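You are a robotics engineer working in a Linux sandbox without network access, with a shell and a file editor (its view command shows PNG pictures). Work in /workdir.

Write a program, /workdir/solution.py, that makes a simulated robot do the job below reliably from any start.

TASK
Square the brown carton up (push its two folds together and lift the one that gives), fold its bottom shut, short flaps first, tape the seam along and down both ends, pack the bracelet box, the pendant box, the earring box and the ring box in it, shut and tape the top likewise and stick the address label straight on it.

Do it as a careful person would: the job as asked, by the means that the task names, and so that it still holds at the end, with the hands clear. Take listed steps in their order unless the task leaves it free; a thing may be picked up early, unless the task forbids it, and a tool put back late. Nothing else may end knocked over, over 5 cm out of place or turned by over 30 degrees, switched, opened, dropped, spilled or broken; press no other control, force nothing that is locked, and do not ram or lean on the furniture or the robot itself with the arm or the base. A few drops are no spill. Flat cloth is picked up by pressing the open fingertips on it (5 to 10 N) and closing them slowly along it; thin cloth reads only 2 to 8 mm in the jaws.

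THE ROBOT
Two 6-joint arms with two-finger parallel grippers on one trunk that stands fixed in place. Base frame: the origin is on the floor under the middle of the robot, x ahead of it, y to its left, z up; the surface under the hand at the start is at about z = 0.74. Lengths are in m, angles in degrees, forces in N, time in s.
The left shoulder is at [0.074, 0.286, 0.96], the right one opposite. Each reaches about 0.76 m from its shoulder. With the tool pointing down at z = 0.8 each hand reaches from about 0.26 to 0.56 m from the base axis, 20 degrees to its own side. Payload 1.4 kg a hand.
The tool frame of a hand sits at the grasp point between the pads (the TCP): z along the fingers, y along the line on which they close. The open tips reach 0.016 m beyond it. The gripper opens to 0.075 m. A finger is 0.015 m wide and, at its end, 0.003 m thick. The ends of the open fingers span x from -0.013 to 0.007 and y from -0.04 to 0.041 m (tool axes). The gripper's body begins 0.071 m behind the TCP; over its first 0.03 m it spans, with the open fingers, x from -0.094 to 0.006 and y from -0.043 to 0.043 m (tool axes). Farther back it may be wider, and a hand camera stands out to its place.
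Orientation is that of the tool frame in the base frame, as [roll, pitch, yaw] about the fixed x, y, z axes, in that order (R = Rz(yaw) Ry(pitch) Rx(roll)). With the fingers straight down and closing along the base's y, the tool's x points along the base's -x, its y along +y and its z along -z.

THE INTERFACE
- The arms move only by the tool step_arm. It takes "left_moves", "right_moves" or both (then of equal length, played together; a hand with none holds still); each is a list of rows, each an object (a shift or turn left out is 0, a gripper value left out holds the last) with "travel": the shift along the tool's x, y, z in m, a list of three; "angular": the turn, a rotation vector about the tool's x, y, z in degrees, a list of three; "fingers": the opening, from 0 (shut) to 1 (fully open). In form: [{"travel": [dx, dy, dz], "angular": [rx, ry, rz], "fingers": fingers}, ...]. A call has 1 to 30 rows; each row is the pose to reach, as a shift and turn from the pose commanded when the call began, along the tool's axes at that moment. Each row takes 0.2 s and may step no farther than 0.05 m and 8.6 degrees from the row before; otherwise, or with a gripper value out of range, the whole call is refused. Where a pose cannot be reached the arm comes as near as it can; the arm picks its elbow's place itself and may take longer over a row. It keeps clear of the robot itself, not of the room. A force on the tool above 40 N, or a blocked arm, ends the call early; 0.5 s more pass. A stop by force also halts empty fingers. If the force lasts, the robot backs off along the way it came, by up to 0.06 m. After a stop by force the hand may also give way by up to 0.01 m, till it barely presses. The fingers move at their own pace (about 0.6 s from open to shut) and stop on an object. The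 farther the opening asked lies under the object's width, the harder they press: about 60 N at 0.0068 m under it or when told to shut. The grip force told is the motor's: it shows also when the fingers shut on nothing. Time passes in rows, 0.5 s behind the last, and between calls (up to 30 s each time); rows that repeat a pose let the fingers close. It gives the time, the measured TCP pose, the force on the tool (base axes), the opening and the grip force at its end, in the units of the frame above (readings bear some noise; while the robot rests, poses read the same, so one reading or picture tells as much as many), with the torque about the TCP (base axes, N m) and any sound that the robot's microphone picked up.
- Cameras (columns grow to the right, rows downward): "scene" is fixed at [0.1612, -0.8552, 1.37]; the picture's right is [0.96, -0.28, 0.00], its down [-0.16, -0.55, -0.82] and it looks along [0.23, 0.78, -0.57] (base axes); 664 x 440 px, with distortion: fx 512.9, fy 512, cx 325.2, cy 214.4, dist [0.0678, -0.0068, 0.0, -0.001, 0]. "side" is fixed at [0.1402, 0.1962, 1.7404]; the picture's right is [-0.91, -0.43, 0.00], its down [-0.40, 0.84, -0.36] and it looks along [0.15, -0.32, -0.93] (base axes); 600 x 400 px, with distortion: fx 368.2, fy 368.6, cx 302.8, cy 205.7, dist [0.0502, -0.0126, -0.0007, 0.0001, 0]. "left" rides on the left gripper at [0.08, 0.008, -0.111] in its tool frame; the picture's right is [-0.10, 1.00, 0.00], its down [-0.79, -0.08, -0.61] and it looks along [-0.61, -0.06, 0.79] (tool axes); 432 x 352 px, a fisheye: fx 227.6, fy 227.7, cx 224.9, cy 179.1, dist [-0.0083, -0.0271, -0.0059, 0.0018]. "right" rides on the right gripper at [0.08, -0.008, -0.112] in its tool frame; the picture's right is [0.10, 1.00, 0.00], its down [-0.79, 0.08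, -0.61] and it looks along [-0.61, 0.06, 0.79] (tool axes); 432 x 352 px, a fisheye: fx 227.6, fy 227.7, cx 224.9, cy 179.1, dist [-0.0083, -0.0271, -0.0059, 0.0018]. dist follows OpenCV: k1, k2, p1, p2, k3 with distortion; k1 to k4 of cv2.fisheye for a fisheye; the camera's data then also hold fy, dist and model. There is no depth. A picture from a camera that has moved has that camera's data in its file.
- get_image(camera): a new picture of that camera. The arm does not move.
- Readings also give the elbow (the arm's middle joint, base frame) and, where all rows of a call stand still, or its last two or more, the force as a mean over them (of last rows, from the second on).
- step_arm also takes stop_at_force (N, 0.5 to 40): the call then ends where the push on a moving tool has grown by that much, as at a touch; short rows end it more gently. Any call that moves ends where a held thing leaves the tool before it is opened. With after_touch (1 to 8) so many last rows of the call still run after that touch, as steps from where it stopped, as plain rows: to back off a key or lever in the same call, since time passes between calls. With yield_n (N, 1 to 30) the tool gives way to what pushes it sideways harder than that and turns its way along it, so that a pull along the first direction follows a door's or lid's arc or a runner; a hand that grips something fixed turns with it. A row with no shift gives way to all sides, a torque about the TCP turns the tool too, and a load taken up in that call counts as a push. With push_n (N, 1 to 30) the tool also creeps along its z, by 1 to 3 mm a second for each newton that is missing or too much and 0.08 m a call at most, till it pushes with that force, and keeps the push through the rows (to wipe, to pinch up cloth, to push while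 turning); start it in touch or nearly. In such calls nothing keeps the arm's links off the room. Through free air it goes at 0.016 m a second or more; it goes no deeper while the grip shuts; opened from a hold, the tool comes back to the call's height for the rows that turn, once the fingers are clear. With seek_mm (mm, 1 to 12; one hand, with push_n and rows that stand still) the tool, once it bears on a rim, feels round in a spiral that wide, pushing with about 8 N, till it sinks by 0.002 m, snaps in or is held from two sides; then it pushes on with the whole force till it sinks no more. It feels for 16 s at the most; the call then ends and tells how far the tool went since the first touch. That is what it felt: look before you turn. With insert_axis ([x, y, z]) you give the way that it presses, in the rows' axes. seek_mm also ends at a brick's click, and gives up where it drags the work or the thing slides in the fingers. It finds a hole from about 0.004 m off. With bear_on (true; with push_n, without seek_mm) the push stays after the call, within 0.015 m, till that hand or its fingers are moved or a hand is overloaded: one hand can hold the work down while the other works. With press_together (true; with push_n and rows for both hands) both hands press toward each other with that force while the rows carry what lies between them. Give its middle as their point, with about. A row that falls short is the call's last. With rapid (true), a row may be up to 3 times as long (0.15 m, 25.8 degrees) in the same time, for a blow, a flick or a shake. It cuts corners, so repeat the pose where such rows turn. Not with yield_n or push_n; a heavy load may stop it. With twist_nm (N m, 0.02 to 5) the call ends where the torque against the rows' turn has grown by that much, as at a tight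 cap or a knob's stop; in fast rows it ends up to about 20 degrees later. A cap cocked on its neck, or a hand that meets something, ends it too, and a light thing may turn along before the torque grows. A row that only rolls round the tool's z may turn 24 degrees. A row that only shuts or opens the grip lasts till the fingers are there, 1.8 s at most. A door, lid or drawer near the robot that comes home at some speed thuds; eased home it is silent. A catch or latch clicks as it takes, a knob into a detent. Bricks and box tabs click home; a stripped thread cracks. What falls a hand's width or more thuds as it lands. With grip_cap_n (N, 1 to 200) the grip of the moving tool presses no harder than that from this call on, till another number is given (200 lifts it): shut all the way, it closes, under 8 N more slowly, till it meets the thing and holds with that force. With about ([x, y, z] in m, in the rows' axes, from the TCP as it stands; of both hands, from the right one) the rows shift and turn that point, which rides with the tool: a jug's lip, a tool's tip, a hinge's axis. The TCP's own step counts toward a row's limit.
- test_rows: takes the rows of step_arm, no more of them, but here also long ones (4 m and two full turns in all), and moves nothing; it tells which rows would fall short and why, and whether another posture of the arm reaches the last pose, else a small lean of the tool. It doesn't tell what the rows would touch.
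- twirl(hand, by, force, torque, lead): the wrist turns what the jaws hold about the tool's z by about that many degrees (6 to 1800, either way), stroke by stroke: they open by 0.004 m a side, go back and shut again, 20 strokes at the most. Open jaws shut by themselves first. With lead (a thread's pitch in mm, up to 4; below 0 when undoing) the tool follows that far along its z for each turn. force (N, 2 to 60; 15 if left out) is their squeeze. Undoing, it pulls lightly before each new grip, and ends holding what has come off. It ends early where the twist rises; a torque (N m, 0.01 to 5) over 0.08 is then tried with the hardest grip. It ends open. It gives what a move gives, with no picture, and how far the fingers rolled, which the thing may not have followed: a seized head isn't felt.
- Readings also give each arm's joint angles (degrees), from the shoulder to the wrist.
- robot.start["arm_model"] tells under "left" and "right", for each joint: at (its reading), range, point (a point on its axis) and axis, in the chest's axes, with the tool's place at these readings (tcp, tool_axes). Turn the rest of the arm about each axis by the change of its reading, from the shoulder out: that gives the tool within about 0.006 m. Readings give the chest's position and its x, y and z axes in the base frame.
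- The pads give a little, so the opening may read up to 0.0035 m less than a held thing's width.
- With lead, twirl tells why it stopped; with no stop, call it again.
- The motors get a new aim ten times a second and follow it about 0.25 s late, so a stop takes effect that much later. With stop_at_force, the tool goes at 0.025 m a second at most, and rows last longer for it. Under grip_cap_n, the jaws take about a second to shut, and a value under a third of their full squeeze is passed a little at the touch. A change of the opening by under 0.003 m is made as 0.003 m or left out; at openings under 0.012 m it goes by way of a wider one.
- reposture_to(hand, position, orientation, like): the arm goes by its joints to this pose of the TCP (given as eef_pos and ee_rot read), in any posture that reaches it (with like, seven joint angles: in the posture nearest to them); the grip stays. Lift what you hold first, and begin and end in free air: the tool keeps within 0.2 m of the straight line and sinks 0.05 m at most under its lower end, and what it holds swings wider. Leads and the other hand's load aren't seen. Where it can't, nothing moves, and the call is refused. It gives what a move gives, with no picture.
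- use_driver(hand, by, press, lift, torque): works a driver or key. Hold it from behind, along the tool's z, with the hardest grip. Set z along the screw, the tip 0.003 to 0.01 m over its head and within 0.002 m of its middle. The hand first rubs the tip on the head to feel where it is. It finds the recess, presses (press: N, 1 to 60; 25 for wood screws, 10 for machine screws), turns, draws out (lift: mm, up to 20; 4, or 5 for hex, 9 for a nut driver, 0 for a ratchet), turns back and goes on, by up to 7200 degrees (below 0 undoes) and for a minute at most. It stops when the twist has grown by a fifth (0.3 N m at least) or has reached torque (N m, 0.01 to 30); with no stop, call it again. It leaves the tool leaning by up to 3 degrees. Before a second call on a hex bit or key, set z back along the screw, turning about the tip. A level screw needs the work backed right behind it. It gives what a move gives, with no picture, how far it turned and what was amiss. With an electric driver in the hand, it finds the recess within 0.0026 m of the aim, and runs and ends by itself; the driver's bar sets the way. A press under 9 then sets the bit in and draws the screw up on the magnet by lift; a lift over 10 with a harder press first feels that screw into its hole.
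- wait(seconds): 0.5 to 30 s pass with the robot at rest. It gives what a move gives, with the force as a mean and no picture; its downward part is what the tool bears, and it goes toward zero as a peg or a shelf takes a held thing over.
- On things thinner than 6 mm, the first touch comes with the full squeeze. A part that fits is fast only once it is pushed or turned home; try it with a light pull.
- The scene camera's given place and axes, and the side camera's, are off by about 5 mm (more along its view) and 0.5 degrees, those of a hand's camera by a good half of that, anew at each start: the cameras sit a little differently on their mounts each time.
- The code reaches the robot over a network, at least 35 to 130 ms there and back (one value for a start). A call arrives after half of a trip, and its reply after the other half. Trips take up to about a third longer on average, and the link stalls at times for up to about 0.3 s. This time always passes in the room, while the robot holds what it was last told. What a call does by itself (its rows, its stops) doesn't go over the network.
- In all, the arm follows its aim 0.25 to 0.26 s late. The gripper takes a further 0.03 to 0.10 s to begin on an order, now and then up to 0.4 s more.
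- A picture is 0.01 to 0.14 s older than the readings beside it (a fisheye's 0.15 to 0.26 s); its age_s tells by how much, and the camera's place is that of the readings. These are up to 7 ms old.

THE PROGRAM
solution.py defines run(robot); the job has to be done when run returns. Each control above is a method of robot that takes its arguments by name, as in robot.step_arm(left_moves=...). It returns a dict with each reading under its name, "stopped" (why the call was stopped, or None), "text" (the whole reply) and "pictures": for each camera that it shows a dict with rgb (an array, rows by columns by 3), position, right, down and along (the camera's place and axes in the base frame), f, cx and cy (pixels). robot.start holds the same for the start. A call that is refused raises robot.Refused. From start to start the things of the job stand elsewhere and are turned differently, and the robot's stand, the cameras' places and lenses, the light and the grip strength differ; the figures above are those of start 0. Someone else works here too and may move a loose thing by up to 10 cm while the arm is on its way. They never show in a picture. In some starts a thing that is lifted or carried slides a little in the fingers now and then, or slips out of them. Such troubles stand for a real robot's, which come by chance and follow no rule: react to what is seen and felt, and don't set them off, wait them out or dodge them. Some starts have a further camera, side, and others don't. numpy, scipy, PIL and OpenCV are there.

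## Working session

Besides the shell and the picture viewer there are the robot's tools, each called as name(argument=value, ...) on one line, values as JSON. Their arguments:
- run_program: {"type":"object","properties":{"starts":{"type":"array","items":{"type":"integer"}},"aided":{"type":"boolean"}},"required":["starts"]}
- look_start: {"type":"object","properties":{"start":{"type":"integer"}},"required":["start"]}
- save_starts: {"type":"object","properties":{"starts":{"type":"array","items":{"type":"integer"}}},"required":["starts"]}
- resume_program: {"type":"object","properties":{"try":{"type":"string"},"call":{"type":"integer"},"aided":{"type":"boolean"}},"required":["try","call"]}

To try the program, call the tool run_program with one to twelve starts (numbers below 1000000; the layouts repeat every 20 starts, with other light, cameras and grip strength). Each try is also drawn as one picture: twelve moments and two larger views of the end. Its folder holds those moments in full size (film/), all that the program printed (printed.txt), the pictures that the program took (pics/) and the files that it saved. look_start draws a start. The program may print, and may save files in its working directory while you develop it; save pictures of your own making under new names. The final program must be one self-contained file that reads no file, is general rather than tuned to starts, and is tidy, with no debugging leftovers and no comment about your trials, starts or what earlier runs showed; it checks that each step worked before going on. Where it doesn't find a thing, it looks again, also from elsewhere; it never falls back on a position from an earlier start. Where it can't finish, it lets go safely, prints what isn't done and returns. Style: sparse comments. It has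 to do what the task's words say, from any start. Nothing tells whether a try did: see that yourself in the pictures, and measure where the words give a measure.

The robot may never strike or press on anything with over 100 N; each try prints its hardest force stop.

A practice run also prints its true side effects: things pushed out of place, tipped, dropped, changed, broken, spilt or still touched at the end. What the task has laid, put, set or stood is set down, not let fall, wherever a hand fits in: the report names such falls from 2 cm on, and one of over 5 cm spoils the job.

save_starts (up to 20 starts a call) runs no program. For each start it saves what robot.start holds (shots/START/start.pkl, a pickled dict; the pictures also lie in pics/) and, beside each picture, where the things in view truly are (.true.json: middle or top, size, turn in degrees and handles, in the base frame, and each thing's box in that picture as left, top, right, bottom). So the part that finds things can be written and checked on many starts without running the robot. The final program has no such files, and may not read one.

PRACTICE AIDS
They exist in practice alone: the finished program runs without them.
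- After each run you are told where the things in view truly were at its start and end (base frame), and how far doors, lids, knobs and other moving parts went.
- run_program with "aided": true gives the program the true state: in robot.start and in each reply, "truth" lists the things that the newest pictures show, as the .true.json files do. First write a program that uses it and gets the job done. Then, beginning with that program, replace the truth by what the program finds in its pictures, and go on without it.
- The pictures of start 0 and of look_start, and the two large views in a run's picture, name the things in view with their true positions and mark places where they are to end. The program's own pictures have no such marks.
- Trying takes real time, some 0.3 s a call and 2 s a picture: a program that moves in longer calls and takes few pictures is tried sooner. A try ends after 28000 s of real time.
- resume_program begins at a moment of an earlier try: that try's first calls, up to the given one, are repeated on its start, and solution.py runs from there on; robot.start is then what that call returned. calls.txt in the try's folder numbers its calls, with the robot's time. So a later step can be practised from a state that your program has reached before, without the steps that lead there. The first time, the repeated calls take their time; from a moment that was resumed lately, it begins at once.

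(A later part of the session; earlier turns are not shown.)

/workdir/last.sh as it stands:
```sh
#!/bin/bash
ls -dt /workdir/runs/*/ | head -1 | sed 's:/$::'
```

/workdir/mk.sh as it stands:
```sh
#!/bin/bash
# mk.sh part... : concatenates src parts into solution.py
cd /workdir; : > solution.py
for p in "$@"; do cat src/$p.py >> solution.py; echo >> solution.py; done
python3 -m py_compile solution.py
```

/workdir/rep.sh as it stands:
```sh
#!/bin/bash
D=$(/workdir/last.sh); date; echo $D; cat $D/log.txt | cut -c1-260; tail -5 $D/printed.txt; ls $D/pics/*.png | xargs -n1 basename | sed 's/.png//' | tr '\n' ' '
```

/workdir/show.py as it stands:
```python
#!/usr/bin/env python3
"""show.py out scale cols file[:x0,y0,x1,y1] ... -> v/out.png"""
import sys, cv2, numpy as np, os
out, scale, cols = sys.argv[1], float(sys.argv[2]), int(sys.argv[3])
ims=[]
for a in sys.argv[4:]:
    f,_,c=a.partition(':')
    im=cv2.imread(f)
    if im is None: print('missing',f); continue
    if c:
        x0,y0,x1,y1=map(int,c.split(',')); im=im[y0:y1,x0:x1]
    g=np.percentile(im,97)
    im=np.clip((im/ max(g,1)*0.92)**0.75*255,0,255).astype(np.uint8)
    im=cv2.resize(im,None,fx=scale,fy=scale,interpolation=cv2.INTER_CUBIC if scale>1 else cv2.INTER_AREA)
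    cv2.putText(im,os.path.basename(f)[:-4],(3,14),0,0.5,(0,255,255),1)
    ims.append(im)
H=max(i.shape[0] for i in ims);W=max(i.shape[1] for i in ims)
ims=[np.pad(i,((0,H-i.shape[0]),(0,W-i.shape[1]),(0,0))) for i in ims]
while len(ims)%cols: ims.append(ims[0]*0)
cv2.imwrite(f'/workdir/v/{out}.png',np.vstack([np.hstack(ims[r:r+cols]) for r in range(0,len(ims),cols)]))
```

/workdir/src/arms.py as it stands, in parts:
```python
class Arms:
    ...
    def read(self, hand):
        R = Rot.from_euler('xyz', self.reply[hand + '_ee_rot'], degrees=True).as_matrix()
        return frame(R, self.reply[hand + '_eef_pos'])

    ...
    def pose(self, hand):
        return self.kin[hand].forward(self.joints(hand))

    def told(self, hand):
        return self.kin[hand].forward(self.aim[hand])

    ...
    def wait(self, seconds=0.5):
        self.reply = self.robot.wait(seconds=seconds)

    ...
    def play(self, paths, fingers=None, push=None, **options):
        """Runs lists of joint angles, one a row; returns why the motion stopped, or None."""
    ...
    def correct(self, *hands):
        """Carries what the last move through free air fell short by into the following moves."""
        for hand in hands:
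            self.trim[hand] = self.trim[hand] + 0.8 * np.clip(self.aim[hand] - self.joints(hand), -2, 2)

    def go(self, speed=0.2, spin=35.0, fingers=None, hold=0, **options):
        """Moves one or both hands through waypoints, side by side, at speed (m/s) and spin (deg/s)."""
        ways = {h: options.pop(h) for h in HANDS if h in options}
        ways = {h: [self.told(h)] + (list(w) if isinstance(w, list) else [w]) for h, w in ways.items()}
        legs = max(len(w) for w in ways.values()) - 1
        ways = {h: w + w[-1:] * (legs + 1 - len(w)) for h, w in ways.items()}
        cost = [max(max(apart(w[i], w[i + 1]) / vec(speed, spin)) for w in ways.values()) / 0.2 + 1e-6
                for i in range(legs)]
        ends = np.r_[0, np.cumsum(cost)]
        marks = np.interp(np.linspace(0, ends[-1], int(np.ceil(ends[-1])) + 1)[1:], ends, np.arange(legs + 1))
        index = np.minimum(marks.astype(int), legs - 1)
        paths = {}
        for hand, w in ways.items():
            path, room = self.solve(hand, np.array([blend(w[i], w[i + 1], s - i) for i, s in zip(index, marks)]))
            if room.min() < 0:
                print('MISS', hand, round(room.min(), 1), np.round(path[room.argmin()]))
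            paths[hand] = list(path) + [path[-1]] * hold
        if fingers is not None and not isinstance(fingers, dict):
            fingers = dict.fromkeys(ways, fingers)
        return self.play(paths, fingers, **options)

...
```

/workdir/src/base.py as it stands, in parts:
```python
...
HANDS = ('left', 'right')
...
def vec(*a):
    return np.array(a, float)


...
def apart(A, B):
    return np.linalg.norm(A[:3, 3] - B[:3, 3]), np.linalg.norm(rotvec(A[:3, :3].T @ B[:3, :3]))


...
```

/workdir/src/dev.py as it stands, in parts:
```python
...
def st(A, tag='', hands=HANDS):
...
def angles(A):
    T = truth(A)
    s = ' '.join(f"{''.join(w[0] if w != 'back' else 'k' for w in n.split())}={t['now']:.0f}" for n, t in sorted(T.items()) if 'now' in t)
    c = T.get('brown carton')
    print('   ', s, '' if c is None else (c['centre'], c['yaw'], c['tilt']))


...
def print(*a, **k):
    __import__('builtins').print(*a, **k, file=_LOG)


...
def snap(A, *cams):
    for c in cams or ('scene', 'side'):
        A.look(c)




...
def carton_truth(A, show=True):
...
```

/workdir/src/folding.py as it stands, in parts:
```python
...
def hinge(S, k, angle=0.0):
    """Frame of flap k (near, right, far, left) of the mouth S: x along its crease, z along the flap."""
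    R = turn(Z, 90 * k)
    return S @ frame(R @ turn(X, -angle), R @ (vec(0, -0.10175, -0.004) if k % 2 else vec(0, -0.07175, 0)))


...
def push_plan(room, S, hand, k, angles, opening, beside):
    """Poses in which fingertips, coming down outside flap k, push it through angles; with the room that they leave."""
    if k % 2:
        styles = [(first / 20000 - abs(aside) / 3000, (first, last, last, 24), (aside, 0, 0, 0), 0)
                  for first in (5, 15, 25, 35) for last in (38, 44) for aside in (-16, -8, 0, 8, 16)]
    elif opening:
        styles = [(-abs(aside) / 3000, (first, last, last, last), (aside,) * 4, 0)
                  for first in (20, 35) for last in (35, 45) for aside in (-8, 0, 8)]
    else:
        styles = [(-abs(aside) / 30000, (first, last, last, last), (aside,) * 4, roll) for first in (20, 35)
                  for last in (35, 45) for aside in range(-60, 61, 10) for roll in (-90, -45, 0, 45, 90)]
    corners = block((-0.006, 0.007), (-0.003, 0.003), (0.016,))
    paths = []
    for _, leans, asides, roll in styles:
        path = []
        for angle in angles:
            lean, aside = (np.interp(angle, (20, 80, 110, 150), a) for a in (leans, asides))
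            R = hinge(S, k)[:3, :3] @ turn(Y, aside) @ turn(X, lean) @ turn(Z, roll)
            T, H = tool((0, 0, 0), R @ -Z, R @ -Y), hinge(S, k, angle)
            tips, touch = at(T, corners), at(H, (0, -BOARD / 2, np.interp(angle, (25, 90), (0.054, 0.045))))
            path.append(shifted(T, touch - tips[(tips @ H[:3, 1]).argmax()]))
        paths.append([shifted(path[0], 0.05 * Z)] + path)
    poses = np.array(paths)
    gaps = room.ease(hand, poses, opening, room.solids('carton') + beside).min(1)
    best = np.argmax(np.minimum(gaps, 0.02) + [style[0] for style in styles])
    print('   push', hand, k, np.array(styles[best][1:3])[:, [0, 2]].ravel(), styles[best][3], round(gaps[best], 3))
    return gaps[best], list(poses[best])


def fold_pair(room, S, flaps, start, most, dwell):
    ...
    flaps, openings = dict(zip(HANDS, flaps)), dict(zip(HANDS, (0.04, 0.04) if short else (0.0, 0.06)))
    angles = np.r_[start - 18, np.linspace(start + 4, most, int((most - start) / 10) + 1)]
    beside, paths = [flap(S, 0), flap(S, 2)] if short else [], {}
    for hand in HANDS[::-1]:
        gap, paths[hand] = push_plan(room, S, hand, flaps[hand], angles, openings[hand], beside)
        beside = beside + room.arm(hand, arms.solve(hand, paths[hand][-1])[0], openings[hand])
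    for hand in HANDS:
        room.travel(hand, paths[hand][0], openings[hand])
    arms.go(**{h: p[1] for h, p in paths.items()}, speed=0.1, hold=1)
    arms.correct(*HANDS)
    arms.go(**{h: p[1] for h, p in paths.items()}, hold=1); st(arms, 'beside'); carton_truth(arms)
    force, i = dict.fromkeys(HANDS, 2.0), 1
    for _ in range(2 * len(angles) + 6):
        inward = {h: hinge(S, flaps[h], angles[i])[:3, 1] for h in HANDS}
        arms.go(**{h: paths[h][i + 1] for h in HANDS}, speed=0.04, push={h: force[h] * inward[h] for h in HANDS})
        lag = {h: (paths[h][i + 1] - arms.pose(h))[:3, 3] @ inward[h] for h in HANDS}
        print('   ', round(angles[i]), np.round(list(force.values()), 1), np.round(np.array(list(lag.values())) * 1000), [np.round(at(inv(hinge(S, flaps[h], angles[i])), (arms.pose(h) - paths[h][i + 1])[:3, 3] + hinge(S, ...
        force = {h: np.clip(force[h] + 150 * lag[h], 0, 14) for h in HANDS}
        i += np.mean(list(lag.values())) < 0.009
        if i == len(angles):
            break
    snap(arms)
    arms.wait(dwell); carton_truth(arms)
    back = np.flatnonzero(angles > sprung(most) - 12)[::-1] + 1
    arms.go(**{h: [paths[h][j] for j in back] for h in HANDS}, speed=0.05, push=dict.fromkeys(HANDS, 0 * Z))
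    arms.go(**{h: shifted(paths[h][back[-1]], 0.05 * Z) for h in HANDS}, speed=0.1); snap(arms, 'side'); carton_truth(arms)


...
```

View /workdir/v/a.png

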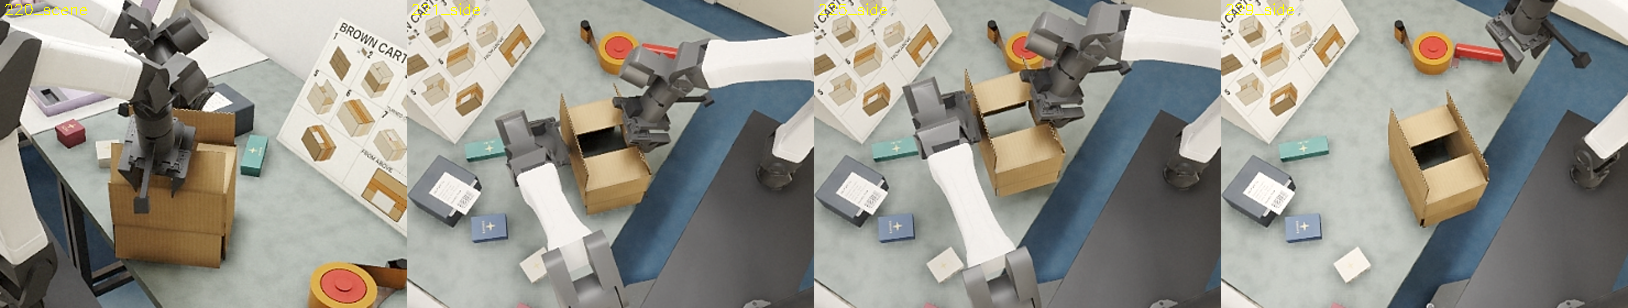

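```bash
cd /workdir; python3 - <<'EOF'
s=open('src/folding.py').read()
s=s.replace("np.interp(angle, (25, 90), (0.054, 0.045))","np.interp(angle, (25, 90), (0.061, 0.047 if k % 2 else 0.054))")
s=s.replace("for first in (20, 35) for last in (35, 45) for aside in (-8, 0, 8)]","for first in (5, 20) for last in (38, 45) for aside in (-8, 0, 8)]")
i=s.index("    arms.go(**{h: p[1] for h, p in paths.items()}, speed=0.1, hold=1)"); j=s.index("    snap(arms)\n    arms.wait(dwell)")
s=s[:i]+'''    arms.go(**{h: p[1] for h, p in paths.items()}, speed=0.1, hold=1)
    arms.settle(*HANDS); st(arms, 'beside'); carton_truth(arms)
    force, i = dict.fromkeys(HANDS, vec(0, 2 if short else 4, 0)), 1
    for _ in range(2 * len(angles) + 6):
        axes = {h: hinge(S, flaps[h], angles[i] - 5)[:3, :3] for h in HANDS}
        arms.go(**{h: paths[h][i + 1] for h in HANDS}, speed=0.04, push={h: axes[h] @ force[h] for h in HANDS})
        lag = {h: (paths[h][i + 1] - arms.pose(h))[:3, 3] @ axes[h] for h in HANDS}
        print('   ', round(angles[i]), [np.round(force[h], 1) for h in HANDS], [np.round(lag[h] * 1000) for h in HANDS]); carton_truth(arms)
        force = {h: np.clip(force[h] + lag[h] * (80, 200, 150), (-2, 0, -3), (2, 16, 5)) for h in HANDS}
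        i += lag['left'][1] + lag['right'][1] < 0.016
        if i == len(angles):
            break
'''+s[j:]
open('src/folding.py','w').write(s)
s=open('src/arms.py').read()
s=s.replace('''    def go(self, speed''','''    def settle(self, *hands, within=0.003):
        """Brings hands in free air nearer to where they were told to be."""
        for _ in range(3):
            off = [h for h in hands if apart(self.pose(h), self.told(h))[0] > within]
            if off:
                self.correct(*off)
                self.play({h: [self.aim[h]] * 2 for h in off})

    def go(self, speed''')
open('src/arms.py','w').write(s)
EOF
./mk.sh base arms vision survey room carton turning folding taping dev x; grep -E "bend stop|carton" runs/046_start17/log.txt | head -24 | cut -c1-150
```

```text
    carton c[ 0.409 -0.143  0.859] rpy[-90.   -0.1 -59.5] skew 87 bot[-0.4, 89.5, -0.6, 86.8] top[-0.4, -0.0, nan, nan] n8 err0.6
    carton c[ 0.409 -0.143  0.859] rpy[-90.   -0.1 -59.5] skew 87 bot[-0.4, 89.5, -0.6, 86.8] top[-0.4, -0.0, nan, nan] n8 err0.6
    carton c[ 0.408 -0.144  0.859] rpy[-90.2  -0.1 -59.8] skew 87 bot[-0.4, 89.5, -0.6, 86.8] top[-0.4, nan, nan, -0.0] n10 err0.6
[264.7] bend stop=None | l p[ 0.326 -0.101  0.953] lag[ 3  0 -9] 2.2d F[-5  3  6] w2.6
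    carton c[ 0.415 -0.146  0.86 ] rpy[-90.   -0.7 -60.6] skew 90 bot[17.6, 89.5, -0.6, 86.8] top[-0.4, nan, nan, -0.0] n10 err0.7
[266.5] bend stop=None | l p[ 0.339 -0.092  0.944] lag[ 1  0 -8] 2.0d F[-6  4  7] w2.6
    carton c[ 0.415 -0.144  0.86 ] rpy[-90.1  -0.4 -60.7] skew 89 bot[38.1, 89.5, -0.6, 87.0] top[-0.4, nan, nan, -0.0] n10 err0.6
[268.3] bend stop=None | l p[ 0.348 -0.086  0.931] lag[-1 -1 -5] 2.4d F[-6  1  7] w2.6
    carton c[ 0.414 -0.143  0.86 ] rpy[-89.9  -0.8 -61.4] skew 89 bot[58.0, 89.5, -0.6, 87.9] top[-0.4, nan, nan, -0.0] n10 err0.5
[270.1] bend stop=None | l p[ 0.353 -0.082  0.916] lag[-2 -1 -2] 2.4d F[-4  0  8] w2.6
    carton c[ 0.414 -0.142  0.86 ] rpy[-90.1  -0.9 -61. ] skew 88 bot[77.8, 89.5, -0.6, 89.2] top[-0.4, nan, 3.1, -0.0] n10 err0.5
    carton c[ 0.416 -0.14   0.859] rpy[-89.9  -0.  -60.3] skew 88 bot[42.8, 89.5, -0.6, 88.3] top[-0.4, nan, nan, -0.0] n10 err0.7
    carton c[ 0.416 -0.14   0.859] rpy[-89.9  -0.  -60.3] skew 88 bot[38.3, 89.5, -0.6, 88.1] top[-0.4, nan, nan, -0.0] n10 err0.6
    carton c[ 0.416 -0.14   0.859] rpy[-89.9  -0.  -60.3] skew 88 bot[38.3, 89.5, -0.6, 88.1] top[-0.4, nan, nan, -0.0] n10 err0.6
    carton c[ 0.412 -0.141  0.859] rpy[-89.9  -0.1 -61.2] skew 88 bot[38.2, 89.5, -0.3, 88.0] top[nan, nan, 1.2, -0.0] n10 err0.6
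[282.2] bend stop=None | l p[ 0.422 -0.041  0.955] lag[ 1  3 -7] 1.6d F[ 5 -2  3] w2.6
    carton c[ 0.412 -0.141  0.859] rpy[-90.1  -0.3 -61.2] skew 88 bot[38.1, 89.5, 18.9, 88.0] top[nan, nan, 1.2, -0.0] n10 err0.6
[284.2] bend stop=None | l p[ 0.407 -0.051  0.945] lag[ 1  2 -7] 0.6d F[1 1 8] w2.6
    carton c[ 0.412 -0.142  0.86 ] rpy[-90.2  -0.3 -61.9] skew 88 bot[38.1, 89.5, 40.2, 88.0] top[nan, nan, 1.3, -0.0] n10 err0.6
[286.2] bend stop=None | l p[ 0.397 -0.056  0.932] lag[ 2  3 -4] 0.4d F[2 1 7] w2.6
    carton c[ 0.412 -0.142  0.86 ] rpy[-90.1  -0.5 -62. ] skew 88 bot[38.0, 89.5, 60.8, 88.0] top[-0.3, nan, 1.3, -0.0] n10 err0.7
[288.2] bend stop=None | l p[ 0.392 -0.059  0.914] lag[ 3  3 -4] 0.5d F[0 4 8] w2.6
    carton c[ 0.412 -0.141  0.86 ] rpy[-90.   -0.5 -61.8] skew 88 bot[38.0, 89.5, 80.5, 88.7] top[-0.3, nan, 1.3, -0.0] n10 err0.6
    carton c[ 0.412 -0.143  0.859] rpy[-90.   -0.  -61.8] skew 88 bot[38.0, 89.5, 44.3, 88.0] top[nan, nan, 1.2, -0.0] n10 err0.7
```

resume_program(try="052_start17", call=159, aided=true)

```text
start 17: the program ran to its end; ended at 311 s after 25 calls; force stops 0; side effects: none; picture: runs/054_start17/film.png
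truly, at the start (base frame, m): brown carton middle [0.468, -0.131, 0.742], turned -91.0 degrees; bracelet box middle [0.666, -0.05, 0.753], turned 44.0 degrees; brown carton inside top [0.426, -0.131, 0.813], turned -91.0 degrees; pendant box middle [0.543, 0.116, 0.755], turned 130.0 degrees; earring box middle [0.398, 0.126, 0.754], turned -22.0 degrees; ring box middle [0.356, 0.236, 0.759], turned -83.0 degrees; address label middle [0.639, 0.101, 0.815], turned -88.0 degrees; brown carton front bottom flap middle [0.384, -0.13, 0.742], turned to 0.0 degrees (shut 90.0, open 0.0); brown carton left bottom flap middle [0.389, -0.1, 0.748], turned to 0.0 degrees (shut 90.0, open 0.0); brown carton back bottom flap middle [0.382, -0.27, 0.751], turned to 0.0 degrees (shut 90.0, open 0.0); care box middle [0.475, 0.455, 0.755], turned -90.0 degrees; brown carton left wall middle [0.469, -0.101, 0.748], turned to 2.0 degrees (shut 90.0, open 0.0); brown carton right bottom flap middle [0.386, -0.3, 0.744], turned to -0.0 degrees (shut 90.0, open 0.0); brown carton back wall middle [0.466, -0.271, 0.751], turned to 178.0 degrees (shut 90.0, open 0.0); brown carton right wall middle [0.466, -0.302, 0.744], turned to 2.0 degrees (shut 90.0, open 0.0); brown carton left top flap middle [0.549, -0.103, 0.748], turned to 0.0 degrees (shut 90.0, open 0.0)
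truly, at the end (base frame, m): brown carton middle [0.393, -0.159, 0.859], turned -39.0 degrees; bracelet box middle [0.666, -0.05, 0.753], turned 44.0 degrees; brown carton inside top [0.439, -0.104, 0.901], turned -39.0 degrees; pendant box middle [0.543, 0.116, 0.755], turned 130.0 degrees; earring box middle [0.398, 0.126, 0.754], turned -22.0 degrees; ring box middle [0.356, 0.236, 0.759], turned -83.0 degrees; address label middle [0.639, 0.101, 0.815], turned -88.0 degrees; brown carton front bottom flap middle [0.396, -0.156, 0.943], turned to 6.8 degrees (shut 90.0, open 0.0); care box middle [0.475, 0.455, 0.755], turned -90.0 degrees; brown carton right bottom flap middle [0.493, -0.146, 0.904], turned to 89.2 degrees (shut 90.0, open 0.0); brown carton front top flap middle [0.393, -0.159, 0.775], turned to 0.2 degrees (shut 90.0, open 0.0); red tape gun middle [0.509, -0.485, 0.769], turned 21.0 degrees; brown carton right wall middle [0.52, -0.17, 0.859], turned to 87.4 degrees (shut 90.0, open 0.0); brown carton left bottom flap middle [0.389, -0.065, 0.905], turned to 86.8 degrees (shut 90.0, open 0.0); brown carton back bottom flap middle [0.477, -0.066, 0.938], turned to 30.8 degrees (shut 90.0, open 0.0); brown carton left wall middle [0.362, -0.041, 0.859], turned to 87.4 degrees (shut 90.0, open 0.0)
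truly, parts that move: brown carton front bottom flap turns from 90 (shut) to 0 (open) degrees: 0 at the start, -0.4 to 19.7 on the way, 6.8 at the end; brown carton left bottom flap turns from 90 (shut) to 0 (open) degrees: 0 at the start, 0 to 87.3 on the way, 86.8 at the end; brown carton back bottom flap turns from 90 (shut) to 0 (open) degrees: 0 at the start, 0 to 58.6 on the way, 30.8 at the end; brown carton left wall turns from 90 (shut) to 0 (open) degrees: 2 at the start, 2 to 87.7 on the way, 87.4 at the end; brown carton right bottom flap turns from 90 (shut) to 0 (open) degrees: -0 at the start, -0 to 89.5 on the way, 89.2 at the end; brown carton back wall turns from 90 (shut) to 0 (open) degrees: 178 at the start, 92.3 to 178 on the way, 92.6 at the end; brown carton right wall turns from 90 (shut) to 0 (open) degrees: 2 at the start, 2 to 87.7 on the way, 87.4 at the end; brown carton left top flap turns from 90 (shut) to 0 (open) degrees: 0 at the start, 0 to 0 on the way, -0 at the end
```

```bash
cd /workdir; ./rep.sh; D=$(./last.sh); ./show.py a 1.1 4 $(for f in $D/pics/*.png; do echo $f:150,60,520,340; done)
```

```text
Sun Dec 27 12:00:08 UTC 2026
/workdir/runs/054_start17
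   push right 0 [20 38  0  0] 0 0.055
   push left 2 [35 45 50 50] 90 0.005
   route left 2 1 -0.003 [0.032 0.028]
   route right 2 1 -0.008 [0.032 0.032]
[282.5] beside stop=None | l p[ 0.457 -0.068  0.968] lag[0 0 0] 0.3d F[10 -6  1] w0.0 | r p[ 0.338 -0.236  0.979] lag[0 1 1] 0.7d F[7 1 4] w59.7
    carton c[ 0.401 -0.155  0.859] rpy[-90.    0.  -37.8] skew 87 bot[-0.4, 89.5, 1.0, 86.8] top[-0.0, nan, 0.2, nan] n10 err0.6
    4 [array([0., 4., 0.]), array([0., 4., 0.])] [array([-1., -3., -4.]), array([-0., -0.,  3.])]
    carton c[ 0.403 -0.155  0.859] rpy[-89.9  -0.  -38.8] skew 87 bot[6.7, 89.5, 5.7, 86.9] top[-0.0, nan, 0.2, nan] n10 err0.5
    14 [array([-0.1,  3.5, -0.7]), array([-0. ,  3.9,  0.5])] [array([ 0.,  6., -1.]), array([0., 6., 3.])]
    carton c[ 0.404 -0.155  0.859] rpy[-90.1   0.  -39.4] skew 88 bot[10.5, 89.5, 8.1, 87.0] top[-0.0, nan, 0.2, nan] n10 err0.8
    25 [array([-0. ,  4.7, -0.8]), array([0. , 5.1, 1. ])] [array([ 3., 11.,  3.]), array([-1., 10.,  4.])]
    carton c[ 0.404 -0.155  0.859] rpy[-90.   -0.  -39.5] skew 88 bot[16.2, 89.5, 12.5, 87.2] top[-0.0, nan, 0.2, nan] n10 err0.6
    25 [array([ 0.2,  6.9, -0.4]), array([-0.1,  7. ,  1.5])] [array([3., 9., 2.]), array([2., 7., 5.])]
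    carton c[ 0.404 -0.155  0.859] rpy[-89.9  -0.1 -39.4] skew 88 bot[18.4, 89.5, 14.7, 87.3] top[-0.0, nan, 0.2, nan] n10 err0.6
    36 [array([ 0.4,  8.7, -0.1]), array([0.1, 8.4, 2.3])] [array([3., 0., 2.]), array([ 8., 13.,  9.])]
    carton c[ 0.404 -0.155  0.859] rpy[-90.   -0.  -39.5] skew 88 bot[19.7, 89.5, 35.6, 87.3] top[-0.1, nan, 0.9, nan] n10 err0.6
    46 [array([0.7, 8.8, 0.2]), array([ 0.7, 11. ,  3.7])] [array([ 3., -1., 11.]), array([10.,  6., 18.])]
    carton c[ 0.413 -0.145  0.859] rpy[-90.1  -0.  -38.4] skew 88 bot[18.7, 89.5, 58.6, 87.3] top[-0.2, nan, 5.8, nan] n10 err0.5
    56 [array([0.9, 8.6, 1.8]), array([ 1.5, 12.2,  5. ])] [array([-14., -28., -10.]), array([ 4., -9., -9.])]
    carton c[ 0.435 -0.105  0.859] rpy[-90.   -0.1 -36. ] skew 87 bot[7.6, 89.2, 46.6, 86.9] top[-0.5, nan, nan, -0.0] n10 err0.7
    67 [array([-0.2,  3.1,  0.3]), array([ 1.9, 10.3,  3.6])] [array([-5., -9., -3.]), array([ 1., -9.,  1.])]
    carton c[ 0.441 -0.101  0.859] rpy[-90.   -0.1 -37.3] skew 87 bot[8.4, 89.2, 45.2, 86.9] top[-1.1, nan, nan, -0.0] n10 err0.6
    78 [array([-0.6,  1.3, -0.2]), array([2. , 8.6, 3.7])] [array([-0.,  6., -2.]), array([ 2., -9., -0.])]
    carton c[ 0.444 -0.101  0.859] rpy[-90.   -0.1 -38. ] skew 87 bot[6.9, 89.2, 43.2, 86.9] top[-1.1, nan, nan, -0.0] n10 err0.5
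    88 [array([-0.6,  2.5, -0.5]), array([2. , 6.9, 3.7])] [array([ 1.,  9., -3.]), array([-0., -6.,  1.])]
    carton c[ 0.449 -0.099  0.859] rpy[-90.1  -0.  -38.3] skew 87 bot[6.9, 89.2, 50.3, 86.9] top[-1.1, nan, nan, -0.0] n10 err0.5
    carton c[ 0.45  -0.098  0.859] rpy[-90.   -0.1 -38.7] skew 87 bot[6.9, 89.2, 51.3, 86.8] top[-1.1, nan, nan, -0.0] n10 err0.7
    carton c[ 0.448 -0.099  0.859] rpy[-90.   -0.  -38.3] skew 87 bot[6.8, 89.2, 30.8, 86.8] top[0.2, nan, nan, -0.0] n10 err0.4
    carton c[ 0.448 -0.099  0.859] rpy[-90.   -0.  -38.3] skew 87 bot[6.8, 89.2, 30.8, 86.8] top[0.2, nan, nan, -0.0] n10 err0.4
   route left 3 5 -0.003 [0.012 0.032]
   route right 2 1 -0.005 [0.032 0.032]
    carton c[ 0.448 -0.099  0.859] rpy[-90.   -0.  -38.3] skew 87 bot[6.8, 89.2, 30.8, 86.8] top[0.2, nan, nan, nan] n8 err0.4
CHECKPOINT long call 184
218_scene 219_side 223_side 227_side 
```

View /workdir/v/a.png

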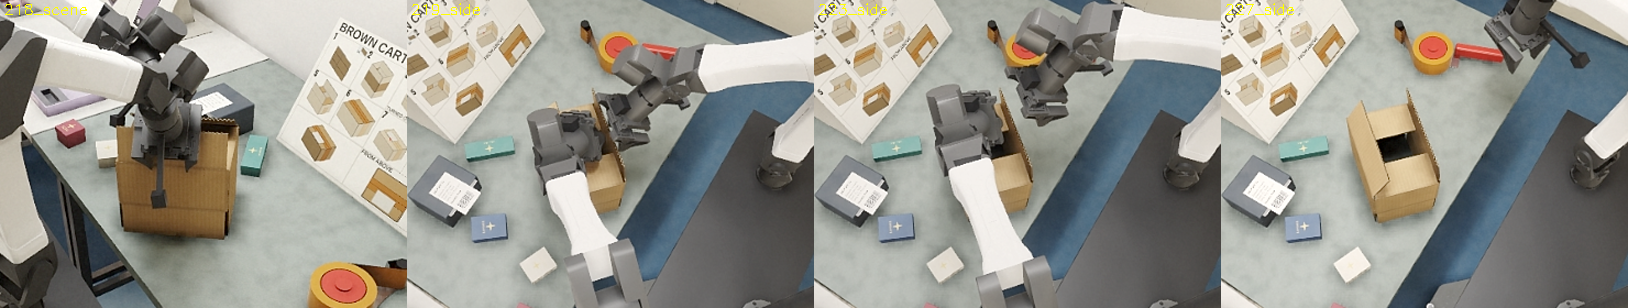

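```bash
cd /workdir; wc -l src/*.py; cat mk.sh rep.sh last.sh
```

```text
  163 src/arms.py
  196 src/base.py
   17 src/carton.py
  129 src/dev.py
  147 src/folding.py
  144 src/room.py
   57 src/survey.py
   25 src/taping.py
   55 src/turning.py
  160 src/vision.py
    8 src/x.py
   19 src/y.py
 1120 total
#!/bin/bash
# mk.sh part... : concatenates src parts into solution.py
cd /workdir; : > solution.py
for p in "$@"; do cat src/$p.py >> solution.py; echo >> solution.py; done
python3 -m py_compile solution.py
#!/bin/bash
D=$(/workdir/last.sh); date; echo $D; cat $D/log.txt | cut -c1-260; tail -5 $D/printed.txt; ls $D/pics/*.png | xargs -n1 basename | sed 's/.png//' | tr '\n' ' '
#!/bin/bash
ls -dt /workdir/runs/*/ | head -1 | sed 's:/$::'
```

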